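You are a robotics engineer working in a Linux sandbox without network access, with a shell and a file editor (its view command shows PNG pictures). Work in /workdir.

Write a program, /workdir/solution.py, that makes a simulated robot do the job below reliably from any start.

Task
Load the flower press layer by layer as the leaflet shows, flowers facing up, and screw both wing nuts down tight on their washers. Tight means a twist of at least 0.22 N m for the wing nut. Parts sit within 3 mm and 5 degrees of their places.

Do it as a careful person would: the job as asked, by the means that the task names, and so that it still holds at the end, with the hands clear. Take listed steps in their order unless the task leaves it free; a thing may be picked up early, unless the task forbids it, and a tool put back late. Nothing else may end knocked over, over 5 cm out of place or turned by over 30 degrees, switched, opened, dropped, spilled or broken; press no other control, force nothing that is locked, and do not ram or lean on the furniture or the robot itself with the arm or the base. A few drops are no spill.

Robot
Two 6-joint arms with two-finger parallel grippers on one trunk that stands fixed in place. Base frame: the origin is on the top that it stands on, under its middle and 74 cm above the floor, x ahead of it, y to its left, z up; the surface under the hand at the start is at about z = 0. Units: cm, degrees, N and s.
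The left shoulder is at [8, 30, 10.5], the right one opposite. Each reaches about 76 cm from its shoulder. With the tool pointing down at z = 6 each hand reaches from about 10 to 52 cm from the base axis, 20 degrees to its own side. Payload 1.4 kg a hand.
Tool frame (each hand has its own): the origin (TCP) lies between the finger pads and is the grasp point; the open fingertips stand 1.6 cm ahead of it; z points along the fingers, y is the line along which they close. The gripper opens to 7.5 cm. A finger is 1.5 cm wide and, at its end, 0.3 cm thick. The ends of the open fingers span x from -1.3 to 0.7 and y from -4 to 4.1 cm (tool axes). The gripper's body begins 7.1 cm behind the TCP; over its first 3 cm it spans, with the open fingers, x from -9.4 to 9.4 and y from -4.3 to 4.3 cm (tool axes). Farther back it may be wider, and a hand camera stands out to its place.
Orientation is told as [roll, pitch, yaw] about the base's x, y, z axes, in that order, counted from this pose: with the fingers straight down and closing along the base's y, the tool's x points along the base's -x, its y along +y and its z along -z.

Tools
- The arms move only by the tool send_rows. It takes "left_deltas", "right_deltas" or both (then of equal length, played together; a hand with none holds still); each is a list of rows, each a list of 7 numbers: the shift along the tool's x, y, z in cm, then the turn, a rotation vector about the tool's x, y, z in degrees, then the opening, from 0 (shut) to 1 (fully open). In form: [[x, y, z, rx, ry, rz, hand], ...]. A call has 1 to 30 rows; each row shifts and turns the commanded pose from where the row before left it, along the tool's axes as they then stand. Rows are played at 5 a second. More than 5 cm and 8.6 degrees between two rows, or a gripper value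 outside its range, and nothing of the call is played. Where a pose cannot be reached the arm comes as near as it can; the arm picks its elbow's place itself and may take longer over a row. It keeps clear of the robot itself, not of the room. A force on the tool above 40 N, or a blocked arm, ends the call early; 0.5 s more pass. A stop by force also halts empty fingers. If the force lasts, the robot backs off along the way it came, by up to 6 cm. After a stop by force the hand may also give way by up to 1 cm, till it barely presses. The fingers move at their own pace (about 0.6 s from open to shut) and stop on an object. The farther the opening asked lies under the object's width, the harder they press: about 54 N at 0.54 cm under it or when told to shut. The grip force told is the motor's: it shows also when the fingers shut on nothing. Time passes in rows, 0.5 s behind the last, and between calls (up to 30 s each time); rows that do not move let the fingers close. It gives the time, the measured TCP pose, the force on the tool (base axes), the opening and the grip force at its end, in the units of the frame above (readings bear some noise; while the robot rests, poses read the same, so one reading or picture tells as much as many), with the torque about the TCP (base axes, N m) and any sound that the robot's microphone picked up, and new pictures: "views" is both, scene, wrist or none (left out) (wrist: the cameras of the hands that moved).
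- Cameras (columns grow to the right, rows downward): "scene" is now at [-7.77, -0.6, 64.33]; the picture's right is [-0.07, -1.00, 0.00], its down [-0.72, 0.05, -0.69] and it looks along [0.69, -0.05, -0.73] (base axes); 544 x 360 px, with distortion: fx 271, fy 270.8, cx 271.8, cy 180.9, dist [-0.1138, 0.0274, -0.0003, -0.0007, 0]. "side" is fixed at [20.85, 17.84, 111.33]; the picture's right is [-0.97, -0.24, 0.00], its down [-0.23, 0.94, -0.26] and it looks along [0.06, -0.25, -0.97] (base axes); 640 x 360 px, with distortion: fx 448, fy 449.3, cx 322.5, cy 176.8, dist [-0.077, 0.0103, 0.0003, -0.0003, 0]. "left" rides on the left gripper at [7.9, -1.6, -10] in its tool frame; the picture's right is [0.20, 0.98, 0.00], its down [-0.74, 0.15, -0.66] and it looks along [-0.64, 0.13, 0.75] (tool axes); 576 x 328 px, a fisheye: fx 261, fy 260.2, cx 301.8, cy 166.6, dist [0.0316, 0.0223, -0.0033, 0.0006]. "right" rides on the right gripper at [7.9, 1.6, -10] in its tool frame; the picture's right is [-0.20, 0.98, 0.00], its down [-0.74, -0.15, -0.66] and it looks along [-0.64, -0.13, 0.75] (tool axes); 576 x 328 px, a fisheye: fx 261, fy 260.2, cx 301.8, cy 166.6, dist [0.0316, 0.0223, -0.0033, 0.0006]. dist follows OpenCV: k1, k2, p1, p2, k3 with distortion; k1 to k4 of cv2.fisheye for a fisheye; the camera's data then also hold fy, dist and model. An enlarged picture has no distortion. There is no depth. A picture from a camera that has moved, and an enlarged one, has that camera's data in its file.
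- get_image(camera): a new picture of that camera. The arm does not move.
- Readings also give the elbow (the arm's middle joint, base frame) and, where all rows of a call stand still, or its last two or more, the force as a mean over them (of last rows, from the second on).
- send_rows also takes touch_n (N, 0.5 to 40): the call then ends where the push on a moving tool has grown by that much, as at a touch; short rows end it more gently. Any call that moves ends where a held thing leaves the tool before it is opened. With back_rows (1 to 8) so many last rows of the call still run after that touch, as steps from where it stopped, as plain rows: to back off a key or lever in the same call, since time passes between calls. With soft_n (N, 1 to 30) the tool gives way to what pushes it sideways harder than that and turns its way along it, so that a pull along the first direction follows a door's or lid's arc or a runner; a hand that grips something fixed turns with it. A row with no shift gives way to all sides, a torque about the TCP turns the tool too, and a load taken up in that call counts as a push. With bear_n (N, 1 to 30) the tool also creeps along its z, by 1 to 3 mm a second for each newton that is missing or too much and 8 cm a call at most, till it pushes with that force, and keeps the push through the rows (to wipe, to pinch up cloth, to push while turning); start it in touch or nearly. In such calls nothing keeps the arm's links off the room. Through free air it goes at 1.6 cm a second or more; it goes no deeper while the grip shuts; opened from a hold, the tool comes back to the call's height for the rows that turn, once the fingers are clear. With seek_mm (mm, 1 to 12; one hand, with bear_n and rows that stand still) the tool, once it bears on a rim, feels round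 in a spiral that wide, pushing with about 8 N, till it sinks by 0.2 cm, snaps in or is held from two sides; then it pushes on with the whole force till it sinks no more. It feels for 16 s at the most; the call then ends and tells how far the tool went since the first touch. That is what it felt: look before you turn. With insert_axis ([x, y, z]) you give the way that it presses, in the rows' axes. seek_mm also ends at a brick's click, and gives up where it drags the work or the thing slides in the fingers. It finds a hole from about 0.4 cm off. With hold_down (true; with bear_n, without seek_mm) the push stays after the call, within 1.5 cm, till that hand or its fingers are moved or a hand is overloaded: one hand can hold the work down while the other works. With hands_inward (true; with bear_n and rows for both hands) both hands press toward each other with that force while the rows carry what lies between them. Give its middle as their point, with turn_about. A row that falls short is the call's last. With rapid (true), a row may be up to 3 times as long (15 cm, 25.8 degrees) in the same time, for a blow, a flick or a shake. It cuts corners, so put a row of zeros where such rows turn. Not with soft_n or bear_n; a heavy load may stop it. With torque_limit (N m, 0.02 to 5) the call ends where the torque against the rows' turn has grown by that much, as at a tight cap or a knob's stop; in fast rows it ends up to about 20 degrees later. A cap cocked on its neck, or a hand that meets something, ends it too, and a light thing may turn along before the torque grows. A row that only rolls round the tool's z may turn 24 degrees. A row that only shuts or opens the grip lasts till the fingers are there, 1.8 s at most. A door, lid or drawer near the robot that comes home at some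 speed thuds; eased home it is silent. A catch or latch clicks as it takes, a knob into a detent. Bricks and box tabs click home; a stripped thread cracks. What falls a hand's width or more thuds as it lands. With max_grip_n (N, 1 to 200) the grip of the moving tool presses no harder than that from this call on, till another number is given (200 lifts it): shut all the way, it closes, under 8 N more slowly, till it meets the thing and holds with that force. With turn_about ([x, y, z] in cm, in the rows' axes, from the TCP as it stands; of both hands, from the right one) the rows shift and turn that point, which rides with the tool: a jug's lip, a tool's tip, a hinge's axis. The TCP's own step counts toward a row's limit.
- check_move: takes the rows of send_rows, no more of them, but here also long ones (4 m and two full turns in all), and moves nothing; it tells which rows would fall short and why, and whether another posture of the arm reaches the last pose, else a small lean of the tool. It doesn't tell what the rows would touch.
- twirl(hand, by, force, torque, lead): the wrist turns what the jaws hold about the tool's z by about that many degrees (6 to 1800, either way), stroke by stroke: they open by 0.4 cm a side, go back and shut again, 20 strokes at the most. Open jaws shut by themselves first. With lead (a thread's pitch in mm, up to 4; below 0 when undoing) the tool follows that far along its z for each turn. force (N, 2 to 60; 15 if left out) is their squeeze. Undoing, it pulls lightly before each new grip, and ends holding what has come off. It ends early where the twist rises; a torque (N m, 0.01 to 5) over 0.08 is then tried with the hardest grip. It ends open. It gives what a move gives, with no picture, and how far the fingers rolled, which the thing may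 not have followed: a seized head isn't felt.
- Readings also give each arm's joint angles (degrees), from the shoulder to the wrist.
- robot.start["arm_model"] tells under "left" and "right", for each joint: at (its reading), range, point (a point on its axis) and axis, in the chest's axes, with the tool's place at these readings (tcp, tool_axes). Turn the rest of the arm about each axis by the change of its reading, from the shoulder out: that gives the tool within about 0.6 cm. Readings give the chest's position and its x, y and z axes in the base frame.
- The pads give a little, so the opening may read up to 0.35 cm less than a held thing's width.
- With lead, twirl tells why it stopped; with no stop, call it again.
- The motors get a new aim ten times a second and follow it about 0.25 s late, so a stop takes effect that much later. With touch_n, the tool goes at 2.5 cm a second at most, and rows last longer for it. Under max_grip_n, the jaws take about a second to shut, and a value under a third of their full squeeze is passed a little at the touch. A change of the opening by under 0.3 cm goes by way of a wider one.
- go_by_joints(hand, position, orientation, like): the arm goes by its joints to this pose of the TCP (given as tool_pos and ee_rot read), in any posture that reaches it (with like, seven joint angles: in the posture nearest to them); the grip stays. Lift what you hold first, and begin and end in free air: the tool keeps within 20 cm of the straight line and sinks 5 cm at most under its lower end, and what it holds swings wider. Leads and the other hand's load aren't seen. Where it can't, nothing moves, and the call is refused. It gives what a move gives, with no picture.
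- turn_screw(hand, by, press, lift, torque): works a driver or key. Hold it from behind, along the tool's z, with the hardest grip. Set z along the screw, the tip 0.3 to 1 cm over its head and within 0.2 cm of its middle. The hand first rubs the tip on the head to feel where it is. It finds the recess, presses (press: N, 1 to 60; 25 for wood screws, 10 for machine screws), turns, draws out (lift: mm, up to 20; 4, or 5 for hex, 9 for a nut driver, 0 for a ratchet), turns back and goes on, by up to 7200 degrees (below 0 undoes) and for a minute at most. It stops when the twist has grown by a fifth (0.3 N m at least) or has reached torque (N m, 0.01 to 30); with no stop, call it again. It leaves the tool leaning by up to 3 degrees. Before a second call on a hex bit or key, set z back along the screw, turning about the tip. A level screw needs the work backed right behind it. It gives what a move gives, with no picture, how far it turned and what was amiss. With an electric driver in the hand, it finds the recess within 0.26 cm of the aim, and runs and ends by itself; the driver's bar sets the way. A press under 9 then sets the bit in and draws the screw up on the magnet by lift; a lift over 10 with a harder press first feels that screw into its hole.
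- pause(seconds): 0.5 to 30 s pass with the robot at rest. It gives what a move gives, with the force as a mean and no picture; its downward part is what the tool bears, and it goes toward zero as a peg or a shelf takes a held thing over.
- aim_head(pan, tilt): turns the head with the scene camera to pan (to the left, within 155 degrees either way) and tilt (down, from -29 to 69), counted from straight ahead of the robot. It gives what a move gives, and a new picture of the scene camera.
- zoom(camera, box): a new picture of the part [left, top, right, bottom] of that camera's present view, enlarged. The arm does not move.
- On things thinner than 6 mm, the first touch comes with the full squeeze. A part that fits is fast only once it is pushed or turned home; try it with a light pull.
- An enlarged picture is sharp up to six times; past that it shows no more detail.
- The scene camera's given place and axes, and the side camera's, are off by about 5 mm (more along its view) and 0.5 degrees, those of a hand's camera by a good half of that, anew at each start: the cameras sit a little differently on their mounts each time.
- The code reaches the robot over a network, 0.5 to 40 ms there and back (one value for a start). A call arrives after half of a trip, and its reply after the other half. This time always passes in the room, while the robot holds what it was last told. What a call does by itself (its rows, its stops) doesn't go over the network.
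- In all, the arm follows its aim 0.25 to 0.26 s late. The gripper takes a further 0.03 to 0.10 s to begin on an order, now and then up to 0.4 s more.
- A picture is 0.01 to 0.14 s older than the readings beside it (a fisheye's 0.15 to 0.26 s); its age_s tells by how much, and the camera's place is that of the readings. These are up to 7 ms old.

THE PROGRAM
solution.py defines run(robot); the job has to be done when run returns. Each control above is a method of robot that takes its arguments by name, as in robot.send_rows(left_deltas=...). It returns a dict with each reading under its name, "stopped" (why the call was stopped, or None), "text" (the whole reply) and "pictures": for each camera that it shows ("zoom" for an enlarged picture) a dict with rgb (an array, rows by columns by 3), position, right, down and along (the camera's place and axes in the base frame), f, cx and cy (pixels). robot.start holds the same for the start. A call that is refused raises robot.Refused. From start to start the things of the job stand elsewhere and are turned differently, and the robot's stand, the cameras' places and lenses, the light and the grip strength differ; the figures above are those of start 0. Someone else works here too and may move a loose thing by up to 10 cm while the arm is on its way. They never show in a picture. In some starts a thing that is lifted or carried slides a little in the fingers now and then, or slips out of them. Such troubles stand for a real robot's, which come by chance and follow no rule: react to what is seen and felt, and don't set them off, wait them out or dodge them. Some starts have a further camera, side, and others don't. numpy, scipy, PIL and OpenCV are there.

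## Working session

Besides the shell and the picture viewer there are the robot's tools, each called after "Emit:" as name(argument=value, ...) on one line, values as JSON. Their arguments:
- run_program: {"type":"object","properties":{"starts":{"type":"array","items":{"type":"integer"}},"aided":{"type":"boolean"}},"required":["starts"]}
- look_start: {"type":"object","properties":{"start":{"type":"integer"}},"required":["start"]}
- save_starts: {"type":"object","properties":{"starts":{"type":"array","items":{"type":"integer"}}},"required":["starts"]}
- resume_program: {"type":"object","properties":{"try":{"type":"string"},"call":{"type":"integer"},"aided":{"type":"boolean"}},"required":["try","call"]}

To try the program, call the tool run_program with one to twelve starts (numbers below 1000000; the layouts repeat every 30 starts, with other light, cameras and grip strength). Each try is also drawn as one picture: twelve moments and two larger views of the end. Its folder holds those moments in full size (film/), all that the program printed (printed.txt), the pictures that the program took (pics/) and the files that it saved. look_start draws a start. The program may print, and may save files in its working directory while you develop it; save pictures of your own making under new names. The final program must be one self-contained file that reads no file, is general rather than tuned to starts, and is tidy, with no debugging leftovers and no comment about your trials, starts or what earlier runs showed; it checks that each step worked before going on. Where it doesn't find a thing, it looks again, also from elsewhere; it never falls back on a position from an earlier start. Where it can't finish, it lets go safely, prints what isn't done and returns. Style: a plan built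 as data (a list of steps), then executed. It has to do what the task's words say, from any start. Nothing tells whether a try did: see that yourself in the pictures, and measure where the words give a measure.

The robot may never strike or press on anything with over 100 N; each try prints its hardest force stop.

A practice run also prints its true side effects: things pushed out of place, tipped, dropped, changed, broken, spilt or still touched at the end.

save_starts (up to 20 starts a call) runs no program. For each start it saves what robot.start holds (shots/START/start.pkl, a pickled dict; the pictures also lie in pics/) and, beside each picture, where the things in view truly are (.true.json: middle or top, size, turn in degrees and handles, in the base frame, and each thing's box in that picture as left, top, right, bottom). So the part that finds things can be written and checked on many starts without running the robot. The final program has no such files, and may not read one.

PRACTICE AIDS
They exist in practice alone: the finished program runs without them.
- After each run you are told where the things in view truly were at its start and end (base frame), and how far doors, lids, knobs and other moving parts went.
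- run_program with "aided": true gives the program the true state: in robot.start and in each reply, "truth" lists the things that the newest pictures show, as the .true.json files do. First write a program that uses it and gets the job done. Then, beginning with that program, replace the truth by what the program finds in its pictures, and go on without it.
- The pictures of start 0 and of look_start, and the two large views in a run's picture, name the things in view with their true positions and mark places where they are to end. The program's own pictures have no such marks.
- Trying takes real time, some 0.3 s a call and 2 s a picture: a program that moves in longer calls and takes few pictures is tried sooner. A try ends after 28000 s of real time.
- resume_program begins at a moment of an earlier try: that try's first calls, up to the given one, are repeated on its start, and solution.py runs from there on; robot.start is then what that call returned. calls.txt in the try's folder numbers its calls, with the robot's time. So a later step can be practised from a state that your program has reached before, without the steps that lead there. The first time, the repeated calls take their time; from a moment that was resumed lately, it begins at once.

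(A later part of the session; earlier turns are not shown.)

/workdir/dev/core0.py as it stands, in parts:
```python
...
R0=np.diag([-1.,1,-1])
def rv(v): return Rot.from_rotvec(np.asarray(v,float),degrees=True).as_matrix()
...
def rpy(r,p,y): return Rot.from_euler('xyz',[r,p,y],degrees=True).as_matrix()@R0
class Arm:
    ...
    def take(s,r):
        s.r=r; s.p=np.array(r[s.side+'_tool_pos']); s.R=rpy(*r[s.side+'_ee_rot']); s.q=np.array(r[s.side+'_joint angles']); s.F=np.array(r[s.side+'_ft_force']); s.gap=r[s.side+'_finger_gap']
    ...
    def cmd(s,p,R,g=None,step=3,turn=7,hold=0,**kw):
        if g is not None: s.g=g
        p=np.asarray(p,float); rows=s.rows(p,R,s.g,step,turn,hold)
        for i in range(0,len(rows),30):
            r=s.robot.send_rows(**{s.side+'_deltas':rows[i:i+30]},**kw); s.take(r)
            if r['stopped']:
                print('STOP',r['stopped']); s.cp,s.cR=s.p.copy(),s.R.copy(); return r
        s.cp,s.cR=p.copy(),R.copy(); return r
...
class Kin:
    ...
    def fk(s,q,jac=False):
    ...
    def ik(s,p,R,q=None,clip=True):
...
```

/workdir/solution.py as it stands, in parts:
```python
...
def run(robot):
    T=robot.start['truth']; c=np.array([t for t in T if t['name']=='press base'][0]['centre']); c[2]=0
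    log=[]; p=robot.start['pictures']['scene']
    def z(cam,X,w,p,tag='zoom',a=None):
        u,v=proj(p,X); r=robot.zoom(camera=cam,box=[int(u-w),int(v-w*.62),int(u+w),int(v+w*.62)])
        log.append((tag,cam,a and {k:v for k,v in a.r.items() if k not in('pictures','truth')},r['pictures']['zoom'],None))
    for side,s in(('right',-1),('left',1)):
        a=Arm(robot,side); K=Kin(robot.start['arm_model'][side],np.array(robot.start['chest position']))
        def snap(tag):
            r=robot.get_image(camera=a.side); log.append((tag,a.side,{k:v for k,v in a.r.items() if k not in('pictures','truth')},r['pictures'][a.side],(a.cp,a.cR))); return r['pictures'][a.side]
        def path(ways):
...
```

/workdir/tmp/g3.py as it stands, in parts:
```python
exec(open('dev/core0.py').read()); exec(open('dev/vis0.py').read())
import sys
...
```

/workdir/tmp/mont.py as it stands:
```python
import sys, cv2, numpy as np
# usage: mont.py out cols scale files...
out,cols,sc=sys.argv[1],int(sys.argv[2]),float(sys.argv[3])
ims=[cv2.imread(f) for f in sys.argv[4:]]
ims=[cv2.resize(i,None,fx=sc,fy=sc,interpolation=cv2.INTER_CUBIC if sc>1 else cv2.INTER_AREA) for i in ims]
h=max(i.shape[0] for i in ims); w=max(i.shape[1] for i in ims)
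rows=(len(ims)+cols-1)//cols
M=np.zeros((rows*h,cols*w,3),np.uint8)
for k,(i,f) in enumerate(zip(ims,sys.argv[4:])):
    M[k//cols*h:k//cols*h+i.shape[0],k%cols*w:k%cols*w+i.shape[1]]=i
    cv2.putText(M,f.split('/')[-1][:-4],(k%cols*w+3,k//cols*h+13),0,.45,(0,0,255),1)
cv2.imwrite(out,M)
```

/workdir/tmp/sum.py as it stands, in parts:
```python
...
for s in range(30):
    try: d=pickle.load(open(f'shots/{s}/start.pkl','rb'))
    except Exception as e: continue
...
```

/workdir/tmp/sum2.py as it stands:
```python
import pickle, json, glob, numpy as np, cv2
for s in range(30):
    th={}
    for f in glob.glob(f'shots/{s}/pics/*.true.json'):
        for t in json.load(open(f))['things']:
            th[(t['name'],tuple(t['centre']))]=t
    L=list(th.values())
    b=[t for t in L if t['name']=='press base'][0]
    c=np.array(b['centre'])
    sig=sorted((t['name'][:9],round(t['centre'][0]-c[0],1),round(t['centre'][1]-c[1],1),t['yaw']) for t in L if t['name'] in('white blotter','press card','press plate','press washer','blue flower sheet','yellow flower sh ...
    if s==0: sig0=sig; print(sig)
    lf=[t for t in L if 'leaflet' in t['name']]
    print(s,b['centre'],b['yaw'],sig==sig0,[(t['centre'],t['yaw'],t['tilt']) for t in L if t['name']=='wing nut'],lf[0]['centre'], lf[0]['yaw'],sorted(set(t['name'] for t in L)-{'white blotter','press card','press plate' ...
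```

```bash
cd /workdir; python3 tmp/mont.py tmp/a.png 3 1 runs/003_start0/pics/00[3-9]_zoom.png runs/003_start0/pics/010_zoom.png; python3 tmp/mont.py tmp/b.png 3 1 runs/006_start1/pics/{010_right,013_right,016_right,084_left,086_left,089_left}.png runs/006_start1/pics/{003,006,008}_zoom.png; python3 tmp/sum2.py
```

```text
[('blue flow', np.float64(-15.0), np.float64(25.5), -90.0), ('drawing b', np.float64(-3.0), np.float64(0.0), -90.0), ('press car', np.float64(-15.0), np.float64(-25.5), -90.0), ('press car', np.float64(-6.8), np.float64(25.5), -90.0), ('press pla', np.float64(-6.8), np.float64(-25.5), -90.0), ('press was', np.float64(-11.0), np.float64(-3.0), -90.0), ('press was', np.float64(-11.0), np.float64(3.0), -90.0), ('white blo', np.float64(1.4), np.float64(25.5), -90.0), ('white blo', np.float64(9.6), np.float64(25.5), -90.0), ('yellow fl', np.float64(1.4), np.float64(-25.5), -90.0)]
0 [37.5, -13.0, 5.1] -90.0 True [([25.3, -0.6, 2.9], -54.0, 0), ([23.0, -20.3, 2.9], 9.0, 0)] [62.7, 14.3, 13.3] -88.0 []
1 [37.5, -3.0, 5.1] -90.0 True [([22.8, 5.5, 2.9], 138.0, 0), ([15.5, -16.1, 0.7], -9.0, 90)] [63.0, 27.0, 13.3] -90.0 []
2 [37.5, -8.0, 5.1] -90.0 True [([19.0, -1.4, 2.9], 16.0, 0), ([28.6, -17.1, 2.9], -171.0, 0)] [63.0, 22.0, 13.3] -90.0 []
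3 [37.5, -3.0, 5.1] -90.0 True [([14.3, 0.8, 0.7], -87.0, 90), ([14.2, -11.3, 1.1], -159.0, 0)] [63.2, 25.0, 13.3] -90.0 []
4 [37.5, -3.0, 5.1] -90.0 True [([18.6, 8.8, 2.9], -139.0, 0), ([28.7, -15.6, 2.9], -40.0, 0)] [63.2, 27.7, 13.3] -90.0 []
5 [37.5, -3.0, 5.1] -90.0 True [([22.9, 6.4, 2.9], 24.0, 0), ([21.0, -8.1, 2.9], -61.0, 0)] [63.0, 27.0, 13.3] -90.0 []
6 [37.5, -3.0, 5.1] -90.0 True [([20.5, 7.0, 2.9], 102.0, 0), ([25.3, -16.2, 2.9], 130.0, 0)] [63.0, 27.0, 13.3] -90.0 []
7 [37.5, -3.0, 5.1] -90.0 True [([23.9, 5.4, 2.9], 73.0, 0), ([13.3, -16.6, 0.6], 113.0, 116)] [63.0, 27.0, 13.3] -90.0 []
8 [37.5, -3.0, 5.1] -90.0 True [([24.0, 8.6, 2.9], 161.0, 0), ([29.0, -16.2, 2.9], -4.0, 0)] [62.3, 25.3, 13.3] -90.0 []
9 [37.5, -3.0, 5.1] -90.0 True [([26.5, 6.0, 2.9], 0.0, 0), ([18.3, -15.4, 2.9], 51.0, 0)] [62.7, 29.4, 13.3] -91.0 []
10 [37.5, -3.0, 5.1] -90.0 True [([21.6, 5.6, 2.9], -44.0, 0), ([23.8, -11.2, 2.9], -93.0, 0)] [63.0, 27.0, 13.3] -90.0 []
11 [37.5, -3.0, 5.1] -90.0 True [([14.0, 8.9, 0.6], 87.0, 116), ([20.7, -12.2, 2.9], 106.0, 0)] [62.5, 29.8, 13.3] -90.0 []
12 [37.5, -3.0, 5.1] -90.0 True [([14.4, 11.9, 0.6], -136.0, 116), ([22.8, -10.8, 2.9], -159.0, 0)] [63.0, 27.0, 13.3] -90.0 []
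13 [37.5, -3.0, 5.1] -90.0 True [([23.8, 5.1, 2.9], 116.0, 0), ([12.9, -14.3, 0.6], 123.0, 116)] [63.0, 27.0, 13.3] -90.0 []
14 [37.5, -3.0, 5.1] -90.0 True [([18.2, 6.4, 2.9], 163.0, 0), ([13.6, -8.9, 1.1], 173.0, 0)] [63.0, 27.0, 13.3] -90.0 []
15 [37.5, 7.0, 5.1] -90.0 True [([15.1, 16.1, 1.1], 123.0, 0), ([13.3, 2.5, 1.1], -146.0, 0)] [62.8, 36.6, 13.3] -90.0 ['blue painting shirt']
16 [37.5, -3.0, 5.1] -90.0 True [([28.7, 8.6, 2.9], -7.0, 0), ([27.8, -16.2, 2.9], 122.0, 0)] [63.0, 27.0, 13.3] -90.0 []
17 [37.5, -3.0, 5.1] -90.0 True [([19.7, 7.8, 2.9], -12.0, 0), ([20.7, -12.5, 2.9], -5.0, 0)] [63.1, 26.8, 13.3] -90.0 []
18 [37.5, -3.0, 5.1] -90.0 True [([18.5, 2.1, 2.9], -132.0, 0), ([12.6, -13.4, 1.1], -103.0, 0)] [63.0, 27.0, 13.3] -90.0 []
19 [37.5, -13.0, 5.1] -90.0 True [([21.3, -2.6, 2.9], 73.0, 0), ([17.3, -17.6, 1.2], -115.0, 61)] [63.0, 17.0, 13.3] -90.0 []
20 [37.5, -3.0, 5.1] -90.0 True [([15.5, 4.6, 0.7], 131.0, 90), ([19.7, -12.3, 2.9], 71.0, 0)] [63.1, 27.3, 13.3] -90.0 []
21 [37.5, -3.0, 5.1] -90.0 True [([26.6, 9.9, 2.9], -157.0, 0), ([15.4, -14.7, 1.1], 83.0, 0)] [62.9, 28.9, 13.3] -91.0 []
22 [37.5, -3.0, 5.1] -90.0 True [([16.0, 8.0, 1.1], -114.0, 0), ([19.5, -9.9, 2.9], -74.0, 0)] [63.0, 27.0, 13.3] -90.0 []
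23 [37.5, -3.0, 5.1] -90.0 True [([20.4, 10.5, 2.9], -13.0, 0), ([21.1, -12.4, 2.9], 38.0, 0)] [63.0, 27.0, 13.3] -90.0 []
24 [37.5, -3.0, 5.1] -90.0 True [([19.9, 9.2, 2.9], -16.0, 0), ([15.6, -12.4, 1.1], -27.0, 0)] [62.8, 27.8, 13.3] -89.0 []
25 [32.5, -8.0, 5.1] -90.0 True [([11.1, -1.6, 1.1], -56.0, 0), ([15.7, -17.1, 2.9], -54.0, 0)] [57.3, 22.4, 13.3] -90.0 []
26 [37.5, -3.0, 5.1] -90.0 True [([28.4, 10.8, 2.9], 159.0, 0), ([21.8, -16.7, 2.9], 156.0, 0)] [62.6, 27.5, 13.3] -89.0 []
27 [37.5, -3.0, 5.1] -90.0 True [([15.8, 7.7, 1.1], 32.0, 0), ([13.9, -14.5, 1.1], 168.0, 0)] [62.9, 29.0, 13.3] -90.0 []
28 [37.5, -3.0, 5.1] -90.0 True [([21.7, 10.1, 2.9], -158.0, 0), ([23.2, -12.9, 2.9], 56.0, 0)] [62.5, 21.8, 13.3] -89.0 []
29 [37.5, -3.0, 5.1] -90.0 True [([16.8, 5.1, 1.1], 102.0, 0), ([20.7, -7.7, 2.9], 15.0, 0)] [62.5, 24.3, 13.3] -91.0 []
```

View /workdir/tmp/a.png

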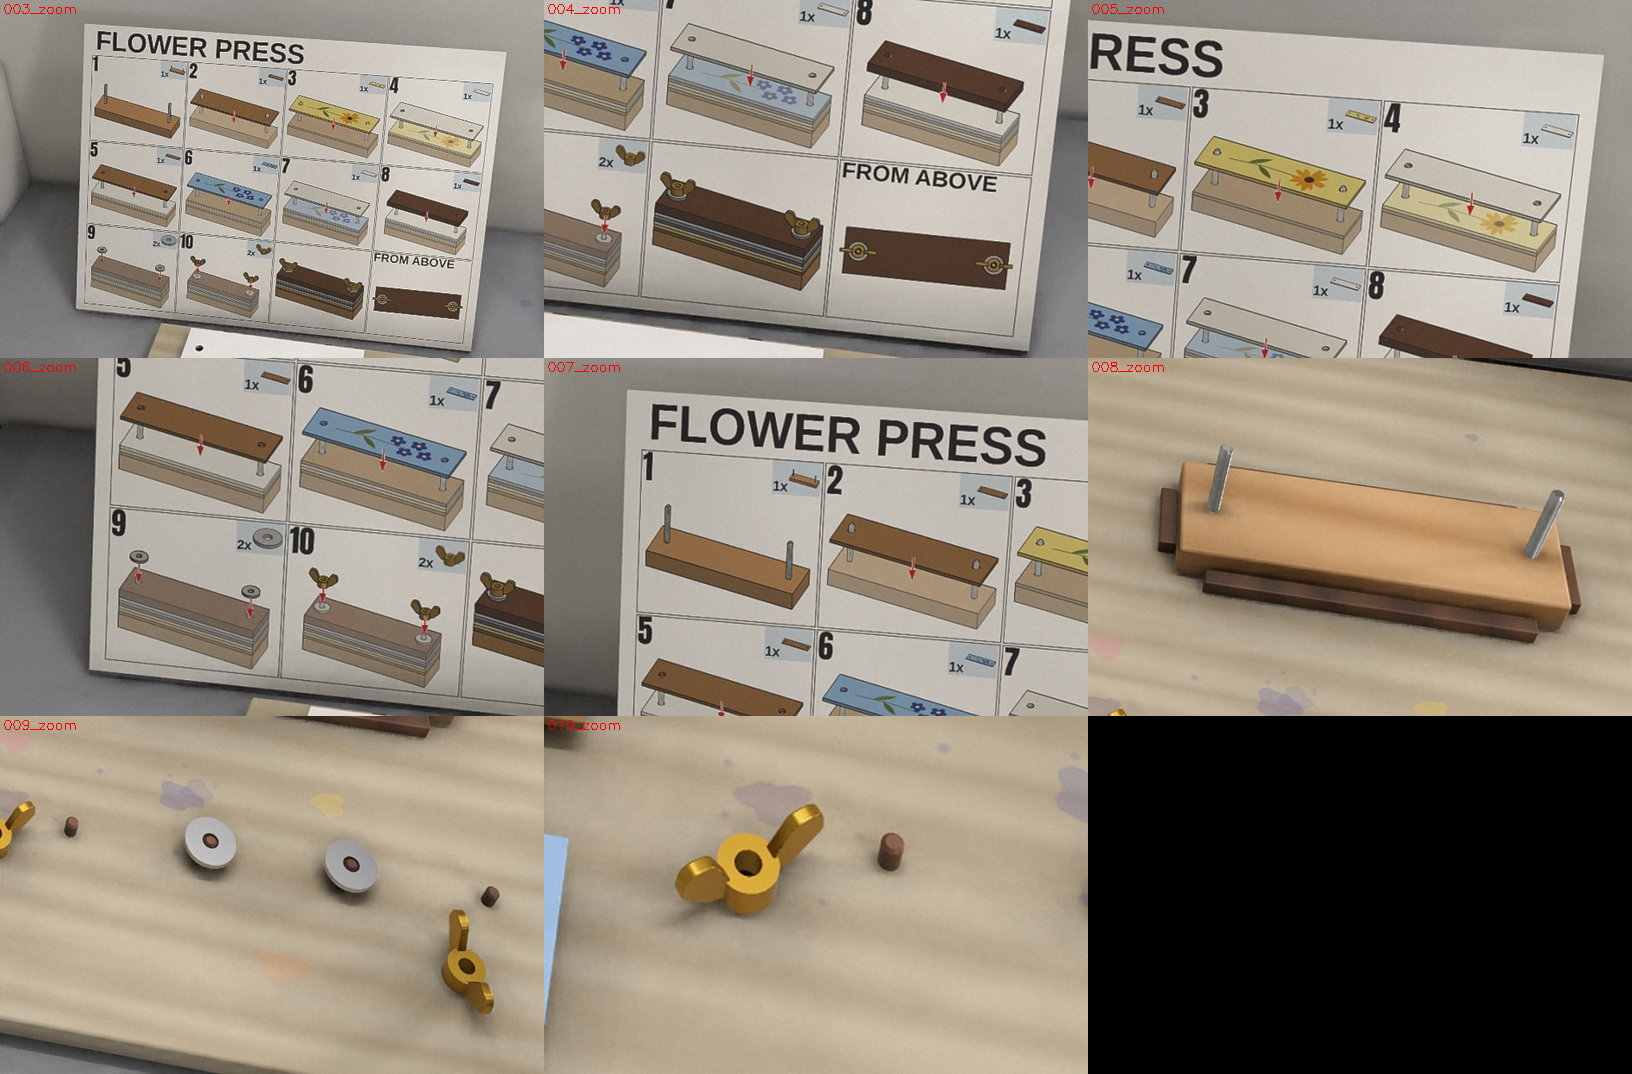

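View /workdir/tmp/b.png

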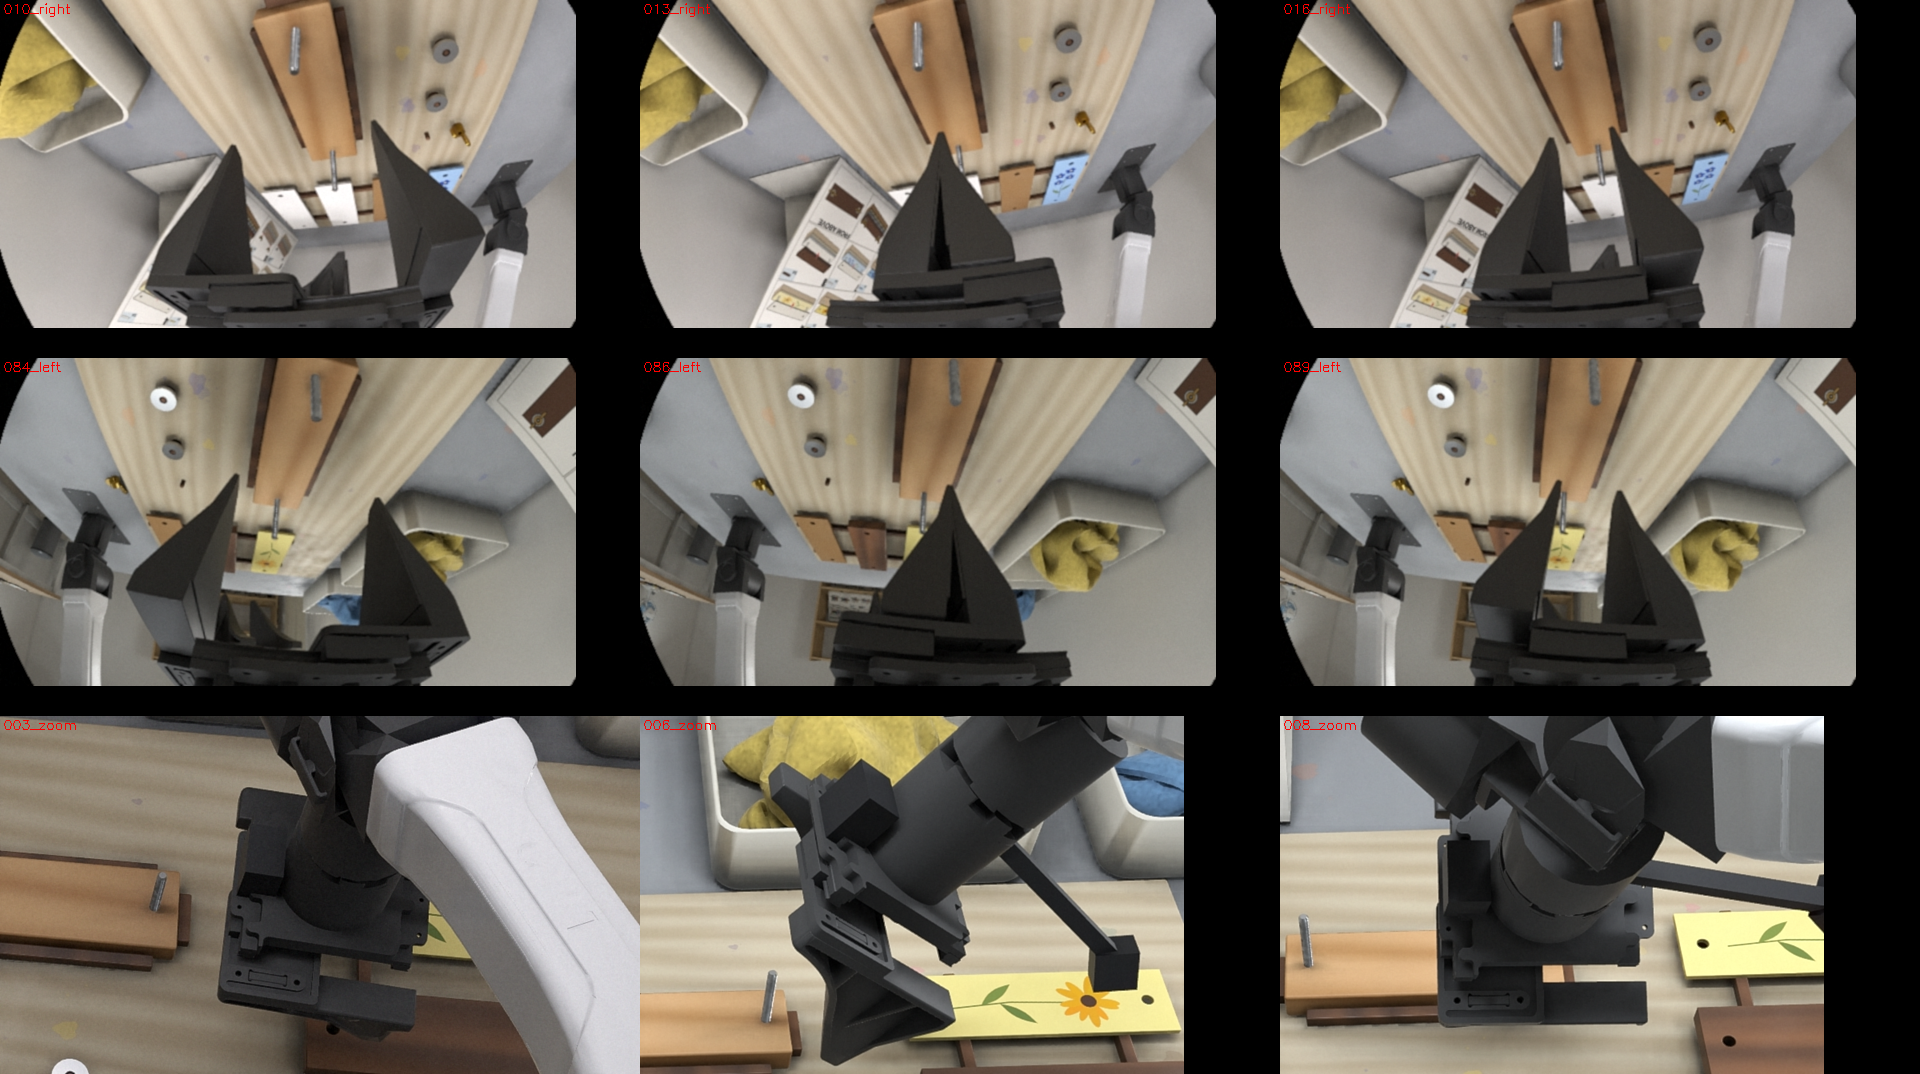

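```bash
cd /workdir; cat > tmp/leaf.py <<'E'
exec(open('dev/core0.py').read()); exec(open('dev/vis0.py').read())
import json,glob
ims=[]
for s in range(30):
    st=pickle.load(open(f'shots/{s}/start.pkl','rb')); T=json.load(open(f'shots/{s}/pics/000_scene.true.json'))['things']
    b=[t for t in T if 'leaflet' in t['name']][0]['box']; im=st['pictures']['scene']['rgb'][b[1]:b[3],b[0]:b[2]]
    im=cv2.resize(im,(300,215),interpolation=cv2.INTER_CUBIC); cv2.putText(im,str(s),(200,20),0,.6,(255,0,0),2); ims.append(im)
cv2.imwrite('tmp/a.png',np.vstack([np.hstack(ims[i:i+6]) for i in range(0,30,6)])[...,::-1])
E
python3 tmp/leaf.py
cat > dev/e4.py <<'E'
def run(robot):
    T=robot.start['truth']; c=np.array([t for t in T if t['name']=='press base'][0]['centre']); c[2]=0
    log=[]
    for side,s in(('right',-1),):
        a=Arm(robot,side); K=Kin(robot.start['arm_model'][side],np.array(robot.start['chest position']))
        def rec(tag,q,pic=False):
            p=robot.get_image(camera=side)['pictures'][side] if pic else None
            log.append((tag,side,{k:v for k,v in a.r.items() if k not in('pictures','truth')},p,q))
        def toq(q,**kw):
            P,R=K.fk(q); a.cmd(P,R,**kw)
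        P=c+[0,s*3,11.5]; R=rv([-s*20,0,0])@rpy(0,0,-s*90)
        a.cmd(P,R,g=.7); q0,e=K.ik(P,R); rec('arrive',q0)
        sg=np.array([1,1,1,1,1,1.]); x=0
        for k,d in enumerate([.1]*20+[-.1]*40+[.1]*30):
            x+=d; q=q0+sg*x*np.array([1,1,1,1.5,1.5,1.5]); toq(q,hold=0); rec('ramp',q,k%6==5)
        for i in range(3):
            r=robot.pause(seconds=5); a.take(r); rec('pause',q)
        for i in range(3):
            r=robot.go_by_joints(hand=side,position=[float(v) for v in P+[0,i*.3,0]],orientation=[float(v) for v in Rot.from_matrix(R@R0).as_euler('xyz',degrees=True)]); a.take(r); a.cp,a.cR=P+[0,i*.3,0],R; rec('gbj',K.ik(a.cp,R)[0]); print(r['text'][:600])
        a.cmd([34,s*30,12],rpy(0,0,-s*60))
    pickle.dump((robot.start['arm_model'],robot.start['chest position'],log),open('log.pkl','wb'))
E
cat dev/core0.py dev/vis0.py dev/e4.py > solution.py
```

```text
Traceback (most recent call last):
  File "/workdir/tmp/leaf.py", line 7, in <module>
    im=cv2.resize(im,(300,215),interpolation=cv2.INTER_CUBIC); cv2.putText(im,str(s),(200,20),0,.6,(255,0,0),2); ims.append(im)
cv2.error: OpenCV(4.12.0) /io/opencv/modules/imgproc/src/resize.cpp:4208: error: (-215:Assertion failed) !ssize.empty() in function 'resize'
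```

View /workdir/tmp/a.png

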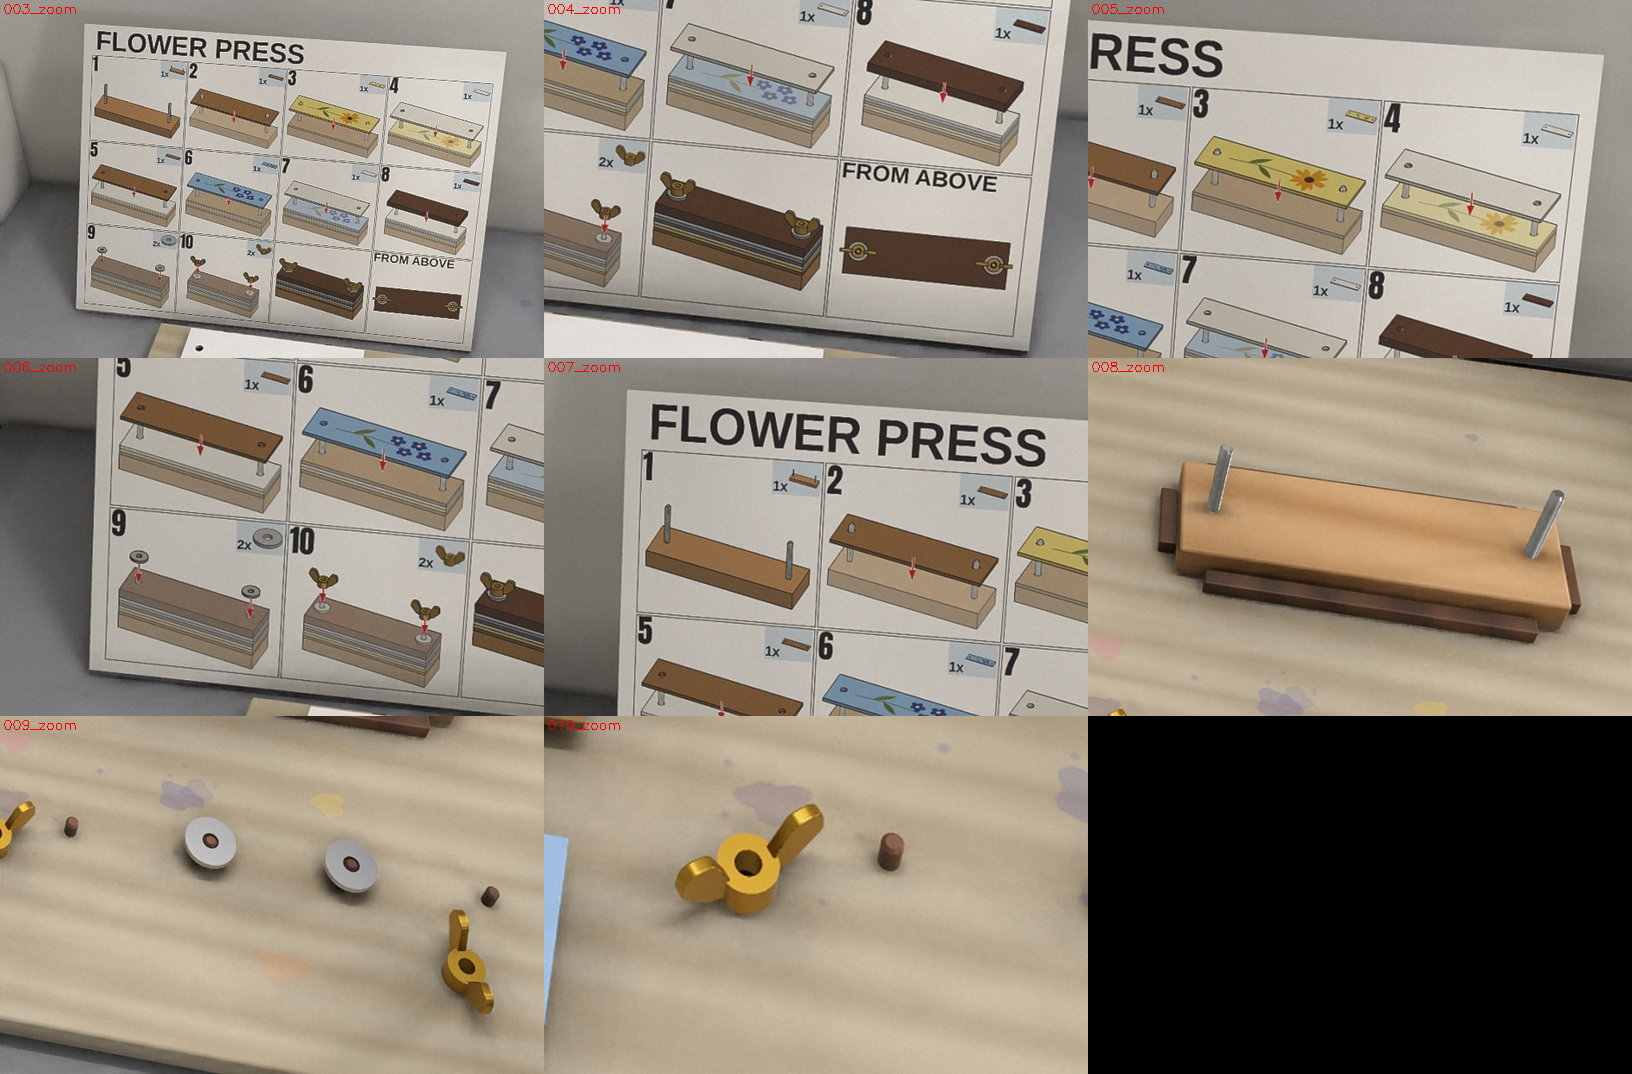

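Emit:
run_program(starts=[1,5,6], aided=true)

```text
start 1: the program ran to its end; ended at 93 s after 113 calls; force stops 0; side effects: none; picture: runs/007_start1/film.png
truly, at the start (base frame, cm): press card middle [30.7, 22.5, 2.8], turned -90.0 degrees; yellow flower sheet middle [38.9, -28.5, 2.8], turned -90.0 degrees; white blotter middle [38.9, 22.5, 2.8], turned -90.0 degrees; press card middle [22.5, -28.5, 2.8], turned -90.0 degrees; blue flower sheet middle [22.5, 22.5, 2.8], turned -90.0 degrees; white blotter middle [47.1, 22.5, 2.8], turned -90.0 degrees; press plate middle [30.7, -28.5, 3.2], turned -90.0 degrees; press washer middle [26.5, 0.0, 2.9], turned -90.0 degrees; press washer middle [26.5, -6.0, 2.9], turned -90.0 degrees; wing nut middle [22.8, 5.5, 2.9], turned 138.0 degrees; wing nut middle [15.5, -16.1, 0.7], turned -9.0 degrees; flower press leaflet middle [63.0, 27.0, 13.3], turned -90.0 degrees; yellow painting shirt middle [62.1, -18.9, 3.8], its own corners (two of the hem, then the upper outer ends) [[64.4, -15.9, 0.5], [63.4, -21.7, 0.5], [65.3, -28.4, 0.5], [57.8, -13.9, 0.5]], the middle of its top edge [61.7, -22.4, 6.4], 18% lying open; washing basket middle [62.7, -20.0, 3.0], turned -90.0 degrees; press base middle [37.5, -3.0, 5.1], turned -90.0 degrees; drawing board middle [34.5, -3.0, 1.5], turned -90.0 degrees
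truly, at the end (base frame, cm): press card middle [30.7, 22.5, 2.8], turned -90.0 degrees; yellow flower sheet middle [38.9, -28.5, 2.8], turned -90.0 degrees; white blotter middle [38.9, 22.5, 2.8], turned -90.0 degrees; press card middle [22.5, -28.5, 2.8], turned -90.0 degrees; blue flower sheet middle [22.5, 22.5, 2.8], turned -90.0 degrees; white blotter middle [47.1, 22.5, 2.8], turned -90.0 degrees; press plate middle [30.7, -28.5, 3.2], turned -90.0 degrees; press washer middle [26.5, 0.0, 2.9], turned -90.0 degrees; press washer middle [26.5, -6.0, 2.9], turned -90.0 degrees; wing nut middle [22.8, 5.5, 2.9], turned 138.0 degrees; wing nut middle [15.5, -16.1, 0.7], turned -9.0 degrees; flower press leaflet middle [63.0, 27.0, 13.3], turned -90.0 degrees; press base middle [37.5, -3.0, 5.1], turned -90.0 degrees; drawing board middle [34.5, -3.0, 1.5], turned -90.0 degrees; yellow painting shirt middle [62.1, -18.9, 3.8], its own corners (two of the hem, then the upper outer ends) [[64.4, -15.9, 0.5], [63.4, -21.7, 0.5], [65.3, -28.4, 0.5], [57.8, -13.9, 0.5]], the middle of its top edge [61.7, -22.4, 6.4], 18% lying open; washing basket middle [62.7, -20.0, 3.0], turned -90.0 degrees
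clock: 89.0
left_tool_pos: [39.7, 29.4, 11.3]
left_ee_rot: [-0.7, 0.7, 0.3]
left_ft_force: [0.1, 0.0, -0.1]
left_torque: [-0.01, 0.01, 0.0]
left_finger_gap: 7.51
left_gripper_force: 0.0
left_joint angles: [0.6, 25.0, 0.0, 76.8, 78.9, 89.3, 0.9]
left_elbow: [19.19, 29.9, 34.41]
right_tool_pos: [36.99, -6.39, 11.19]
right_ee_rot: [1.0, -18.5, 89.2]
right_ft_force: [-0.6, -0.8, -0.7]
right_torque: [-0.02, 0.03, -0.01]
right_finger_gap: 5.29
right_gripper_force: 0.1
right_joint angles: [35.7, 22.1, 0.0, 80.1, 67.3, 74.6, -52.2]
right_elbow: [15.7, -22.99, 35.02]
chest position: [-0.0, 0.01, 10.51]
clock: 89.7
left_tool_pos: [39.7, 29.4, 11.3]
left_ee_rot: [-0.7, 0.7, 0.3]
left_ft_force: [0.2, -0.5, -0.4]
left_torque: [0.01, 0.03, -0.01]
left_finger_gap: 7.51
left_gripper_force: 0.0
left_joint angles: [0.6, 25.0, 0.0, 76.8, 78.9, 89.3, 0.9]
left_elbow: [19.19, 29.9, 34.41]
right_tool_pos: [36.99, -6.31, 11.21]
right_ee_rot: [0.9, -18.6, 89.3]
right_ft_force: [-1.9, -0.8, -1.0]
right_torque: [-0.03, 0.0, -0.05]
right_finger_gap: 5.29
right_gripper_force: 0.0
right_joint angles: [35.9, 22.1, 0.0, 80.1, 67.2, 74.6, -52.2]
right_elbow: [15.7, -22.99, 35.02]
chest position: [-0.0, 0.01, 10.51
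clock: 90.5
left_tool_pos: [39.7, 29.4, 11.3]
left_ee_rot: [-0.7, 0.7, 0.3]
left_ft_force: [0.1, 0.4, 0.2]
left_torque: [0.01, 0.01, 0.02]
left_finger_gap: 7.51
left_gripper_force: 0.0
left_joint angles: [0.6, 25.0, 0.0, 76.8, 78.9, 89.3, 0.9]
left_elbow: [19.19, 29.9, 34.41]
right_tool_pos: [37.03, -6.12, 11.33]
right_ee_rot: [0.6, -18.7, 89.6]
right_ft_force: [-3.4, -1.5, -2.0]
right_torque: [-0.05, 0.0, -0.02]
right_finger_gap: 5.29
right_gripper_force: 0.1
right_joint angles: [36.0, 22.2, 0.0, 79.8, 67.2, 74.6, -52.2]
right_elbow: [15.7, -22.99, 35.02]
chest position: [-0.0, 0.01, 10.51]
c

start 5: the program ran to its end; ended at 91 s after 113 calls; force stops 0; side effects: none; picture: runs/007_start5/film.png
truly, at the start (base frame, cm): press card middle [30.7, 22.5, 2.8], turned -90.0 degrees; yellow flower sheet middle [38.9, -28.5, 2.8], turned -90.0 degrees; white blotter middle [38.9, 22.5, 2.8], turned -90.0 degrees; press card middle [22.5, -28.5, 2.8], turned -90.0 degrees; blue flower sheet middle [22.5, 22.5, 2.8], turned -90.0 degrees; white blotter middle [47.1, 22.5, 2.8], turned -90.0 degrees; press plate middle [30.7, -28.5, 3.2], turned -90.0 degrees; press washer middle [26.5, 0.0, 2.9], turned -90.0 degrees; press washer middle [26.5, -6.0, 2.9], turned -90.0 degrees; wing nut middle [22.9, 6.4, 2.9], turned 24.0 degrees; wing nut middle [21.0, -8.1, 2.9], turned -61.0 degrees; flower press leaflet middle [63.0, 27.0, 13.3], turned -90.0 degrees; yellow painting shirt middle [62.1, -18.9, 3.8], its own corners (two of the hem, then the upper outer ends) [[64.4, -15.9, 0.5], [63.4, -21.7, 0.5], [65.3, -28.4, 0.5], [57.8, -13.9, 0.5]], the middle of its top edge [61.7, -22.4, 6.4], 18% lying open; washing basket middle [62.7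, -20.0, 3.0], turned -90.0 degrees; press base middle [37.5, -3.0, 5.1], turned -90.0 degrees; drawing board middle [34.5, -3.0, 1.5], turned -90.0 degrees
truly, at the end (base frame, cm): press card middle [30.7, 22.5, 2.8], turned -90.0 degrees; yellow flower sheet middle [38.9, -28.5, 2.8], turned -90.0 degrees; white blotter middle [38.9, 22.5, 2.8], turned -90.0 degrees; press card middle [22.5, -28.5, 2.8], turned -90.0 degrees; blue flower sheet middle [22.5, 22.5, 2.8], turned -90.0 degrees; white blotter middle [47.1, 22.5, 2.8], turned -90.0 degrees; press plate middle [30.7, -28.5, 3.2], turned -90.0 degrees; press washer middle [26.5, 0.0, 2.9], turned -90.0 degrees; press washer middle [26.5, -6.0, 2.9], turned -90.0 degrees; wing nut middle [22.9, 6.4, 2.9], turned 24.0 degrees; wing nut middle [21.0, -8.1, 2.9], turned -61.0 degrees; flower press leaflet middle [63.0, 27.0, 13.3], turned -90.0 degrees; press base middle [37.5, -3.0, 5.1], turned -90.0 degrees; drawing board middle [34.5, -3.0, 1.5], turned -90.0 degrees; yellow painting shirt middle [62.1, -18.9, 3.8], its own corners (two of the hem, then the upper outer ends) [[64.4, -15.9, 0.5], [63.4, -21.7, 0.5], [65.3, -28.4, 0.5], [57.8, -13.9, 0.5]], the middle of its top edge [61.7, -22.4, 6.4], 18% lying open; washing basket middle [62.7, -20.0, 3.0], turned -90.0 degrees
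clock: 87.5
left_tool_pos: [39.87, 29.32, 11.26]
left_ee_rot: [-0.8, 0.3, 0.5]
left_ft_force: [-0.4, 0.4, 0.1]
left_torque: [-0.02, -0.02, 0.0]
left_finger_gap: 7.51
left_gripper_force: 0.0
left_joint angles: [0.6, 25.1, 0.0, 76.7, 78.5, 89.2, 1.1]
left_elbow: [19.18, 29.91, 34.4]
right_tool_pos: [36.93, -6.31, 11.19]
right_ee_rot: [0.9, -18.6, 89.3]
right_ft_force: [-1.3, -1.7, -1.5]
right_torque: [-0.02, 0.02, -0.03]
right_finger_gap: 5.29
right_gripper_force: 0.2
right_joint angles: [35.9, 22.0, 0.0, 80.3, 67.1, 74.6, -52.1]
right_elbow: [15.61, -22.99, 34.99]
chest position: [0.01, 0.01, 1
clock: 88.2
left_tool_pos: [39.87, 29.32, 11.26]
left_ee_rot: [-0.8, 0.3, 0.5]
left_ft_force: [-1.5, 0.4, 0.2]
left_torque: [0.01, -0.05, 0.02]
left_finger_gap: 7.51
left_gripper_force: 0.1
left_joint angles: [0.6, 25.1, 0.0, 76.7, 78.5, 89.2, 1.1]
left_elbow: [19.18, 29.91, 34.4]
right_tool_pos: [37.16, -6.11, 11.5]
right_ee_rot: [0.3, -19.1, 89.6]
right_ft_force: [-3.1, -0.7, -0.8]
right_torque: [-0.03, 0.01, -0.01]
right_finger_gap: 5.29
right_gripper_force: 0.1
right_joint angles: [35.9, 22.0, 0.0, 79.6, 67.0, 74.5, -52.2]
right_elbow: [15.61, -22.99, 34.99]
chest position: [0.01, 0.01, 10
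clock: 89.0
left_tool_pos: [39.87, 29.32, 11.26]
left_ee_rot: [-0.8, 0.3, 0.5]
left_ft_force: [0.2, 0.0, 0.0]
left_torque: [0.0, 0.01, -0.02]
left_finger_gap: 7.51
left_gripper_force: 0.1
left_joint angles: [0.6, 25.1, 0.0, 76.7, 78.5, 89.2, 1.1]
left_elbow: [19.18, 29.91, 34.4]
right_tool_pos: [37.27, -5.9, 11.76]
right_ee_rot: [-0.1, -19.4, 89.8]
right_ft_force: [-3.0, -1.8, -1.5]
right_torque: [-0.03, 0.02, -0.02]
right_finger_gap: 5.29
right_gripper_force: 0.1
right_joint angles: [36.1, 22.1, 0.0, 79.1, 67.0, 74.5, -52.1]
right_elbow: [15.61, -22.99, 34.99]
chest position: [0.01, 0.01, 10.

start 6: the program ran to its end; ended at 91 s after 113 calls; force stops 0; side effects: none; picture: runs/007_start6/film.png
truly, at the start (base frame, cm): press card middle [30.7, 22.5, 2.8], turned -90.0 degrees; yellow flower sheet middle [38.9, -28.5, 2.8], turned -90.0 degrees; white blotter middle [38.9, 22.5, 2.8], turned -90.0 degrees; press card middle [22.5, -28.5, 2.8], turned -90.0 degrees; blue flower sheet middle [22.5, 22.5, 2.8], turned -90.0 degrees; white blotter middle [47.1, 22.5, 2.8], turned -90.0 degrees; press plate middle [30.7, -28.5, 3.2], turned -90.0 degrees; press washer middle [26.5, 0.0, 2.9], turned -90.0 degrees; press washer middle [26.5, -6.0, 2.9], turned -90.0 degrees; wing nut middle [20.5, 7.0, 2.9], turned 102.0 degrees; wing nut middle [25.3, -16.2, 2.9], turned 130.0 degrees; flower press leaflet middle [63.0, 27.0, 13.3], turned -90.0 degrees; yellow painting shirt middle [62.1, -18.9, 3.8], its own corners (two of the hem, then the upper outer ends) [[64.4, -15.9, 0.5], [63.4, -21.7, 0.5], [65.3, -28.4, 0.5], [57.8, -13.9, 0.5]], the middle of its top edge [61.7, -22.4, 6.4], 18% lying open; washing basket middle [62.7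, -20.0, 3.0], turned -90.0 degrees; press base middle [37.5, -3.0, 5.1], turned -90.0 degrees; drawing board middle [34.5, -3.0, 1.5], turned -90.0 degrees
truly, at the end (base frame, cm): press card middle [30.7, 22.5, 2.8], turned -90.0 degrees; yellow flower sheet middle [38.9, -28.5, 2.8], turned -90.0 degrees; white blotter middle [38.9, 22.5, 2.8], turned -90.0 degrees; press card middle [22.5, -28.5, 2.8], turned -90.0 degrees; blue flower sheet middle [22.5, 22.5, 2.8], turned -90.0 degrees; white blotter middle [47.1, 22.5, 2.8], turned -90.0 degrees; press plate middle [30.7, -28.5, 3.2], turned -90.0 degrees; press washer middle [26.5, 0.0, 2.9], turned -90.0 degrees; press washer middle [26.5, -6.0, 2.9], turned -90.0 degrees; wing nut middle [20.5, 7.0, 2.9], turned 102.0 degrees; wing nut middle [25.3, -16.2, 2.9], turned 130.0 degrees; flower press leaflet middle [63.0, 27.0, 13.3], turned -90.0 degrees; press base middle [37.5, -3.0, 5.1], turned -90.0 degrees; drawing board middle [34.5, -3.0, 1.5], turned -90.0 degrees; yellow painting shirt middle [62.1, -18.9, 3.8], its own corners (two of the hem, then the upper outer ends) [[64.4, -15.9, 0.5], [63.4, -21.7, 0.5], [65.3, -28.4, 0.5], [57.8, -13.9, 0.5]], the middle of its top edge [61.7, -22.4, 6.4], 18% lying open; washing basket middle [62.7, -20.0, 3.0], turned -90.0 degrees
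clock: 87.2
left_tool_pos: [39.74, 29.3, 11.8]
left_ee_rot: [-0.7, 0.6, 0.2]
left_ft_force: [-0.5, -0.6, -0.1]
left_torque: [-0.05, 0.02, -0.01]
left_finger_gap: 7.5
left_gripper_force: 0.2
left_joint angles: [0.7, 25.1, 0.0, 75.5, 80.0, 89.3, 0.9]
left_elbow: [19.2, 29.79, 34.4]
right_tool_pos: [36.94, -6.2, 11.19]
right_ee_rot: [0.9, -18.7, 89.3]
right_ft_force: [-1.9, -0.2, -1.1]
right_torque: [-0.06, 0.01, -0.03]
right_finger_gap: 5.3
right_gripper_force: 0.0
right_joint angles: [35.9, 22.2, 0.0, 80.1, 67.1, 74.5, -52.1]
right_elbow: [15.69, -23.01, 35.0]
chest position: [0.0, 0.01, 10.5]

clock: 88.0
left_tool_pos: [39.74, 29.3, 11.8]
left_ee_rot: [-0.7, 0.6, 0.2]
left_ft_force: [0.2, -0.5, -0.5]
left_torque: [-0.01, -0.03, 0.03]
left_finger_gap: 7.5
left_gripper_force: 0.0
left_joint angles: [0.7, 25.1, 0.0, 75.5, 80.0, 89.3, 0.9]
left_elbow: [19.2, 29.79, 34.4]
right_tool_pos: [36.94, -6.18, 11.2]
right_ee_rot: [0.9, -18.8, 89.3]
right_ft_force: [-3.6, -1.6, -1.8]
right_torque: [-0.02, 0.02, -0.05]
right_finger_gap: 5.3
right_gripper_force: 0.1
right_joint angles: [35.9, 22.2, 0.0, 80.0, 67.1, 74.5, -52.1]
right_elbow: [15.67, -22.99, 34.9]
chest position: [0.0, 0.01, 10.5]
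c
clock: 88.7
left_tool_pos: [39.74, 29.3, 11.8]
left_ee_rot: [-0.7, 0.6, 0.2]
left_ft_force: [0.3, -0.8, -0.1]
left_torque: [-0.01, 0.05, -0.01]
left_finger_gap: 7.5
left_gripper_force: 0.0
left_joint angles: [0.7, 25.1, 0.0, 75.5, 80.0, 89.3, 0.9]
left_elbow: [19.2, 29.79, 34.4]
right_tool_pos: [37.08, -5.94, 11.44]
right_ee_rot: [0.5, -19.1, 89.6]
right_ft_force: [-2.9, -1.8, -1.1]
right_torque: [0.03, 0.0, 0.02]
right_finger_gap: 5.3
right_gripper_force: 0.0
right_joint angles: [36.1, 22.2, 0.0, 79.4, 67.1, 74.5, -52.0]
right_elbow: [15.69, -22.89, 34.9]
chest position: [0.0, 0.01, 10.5]
che
```

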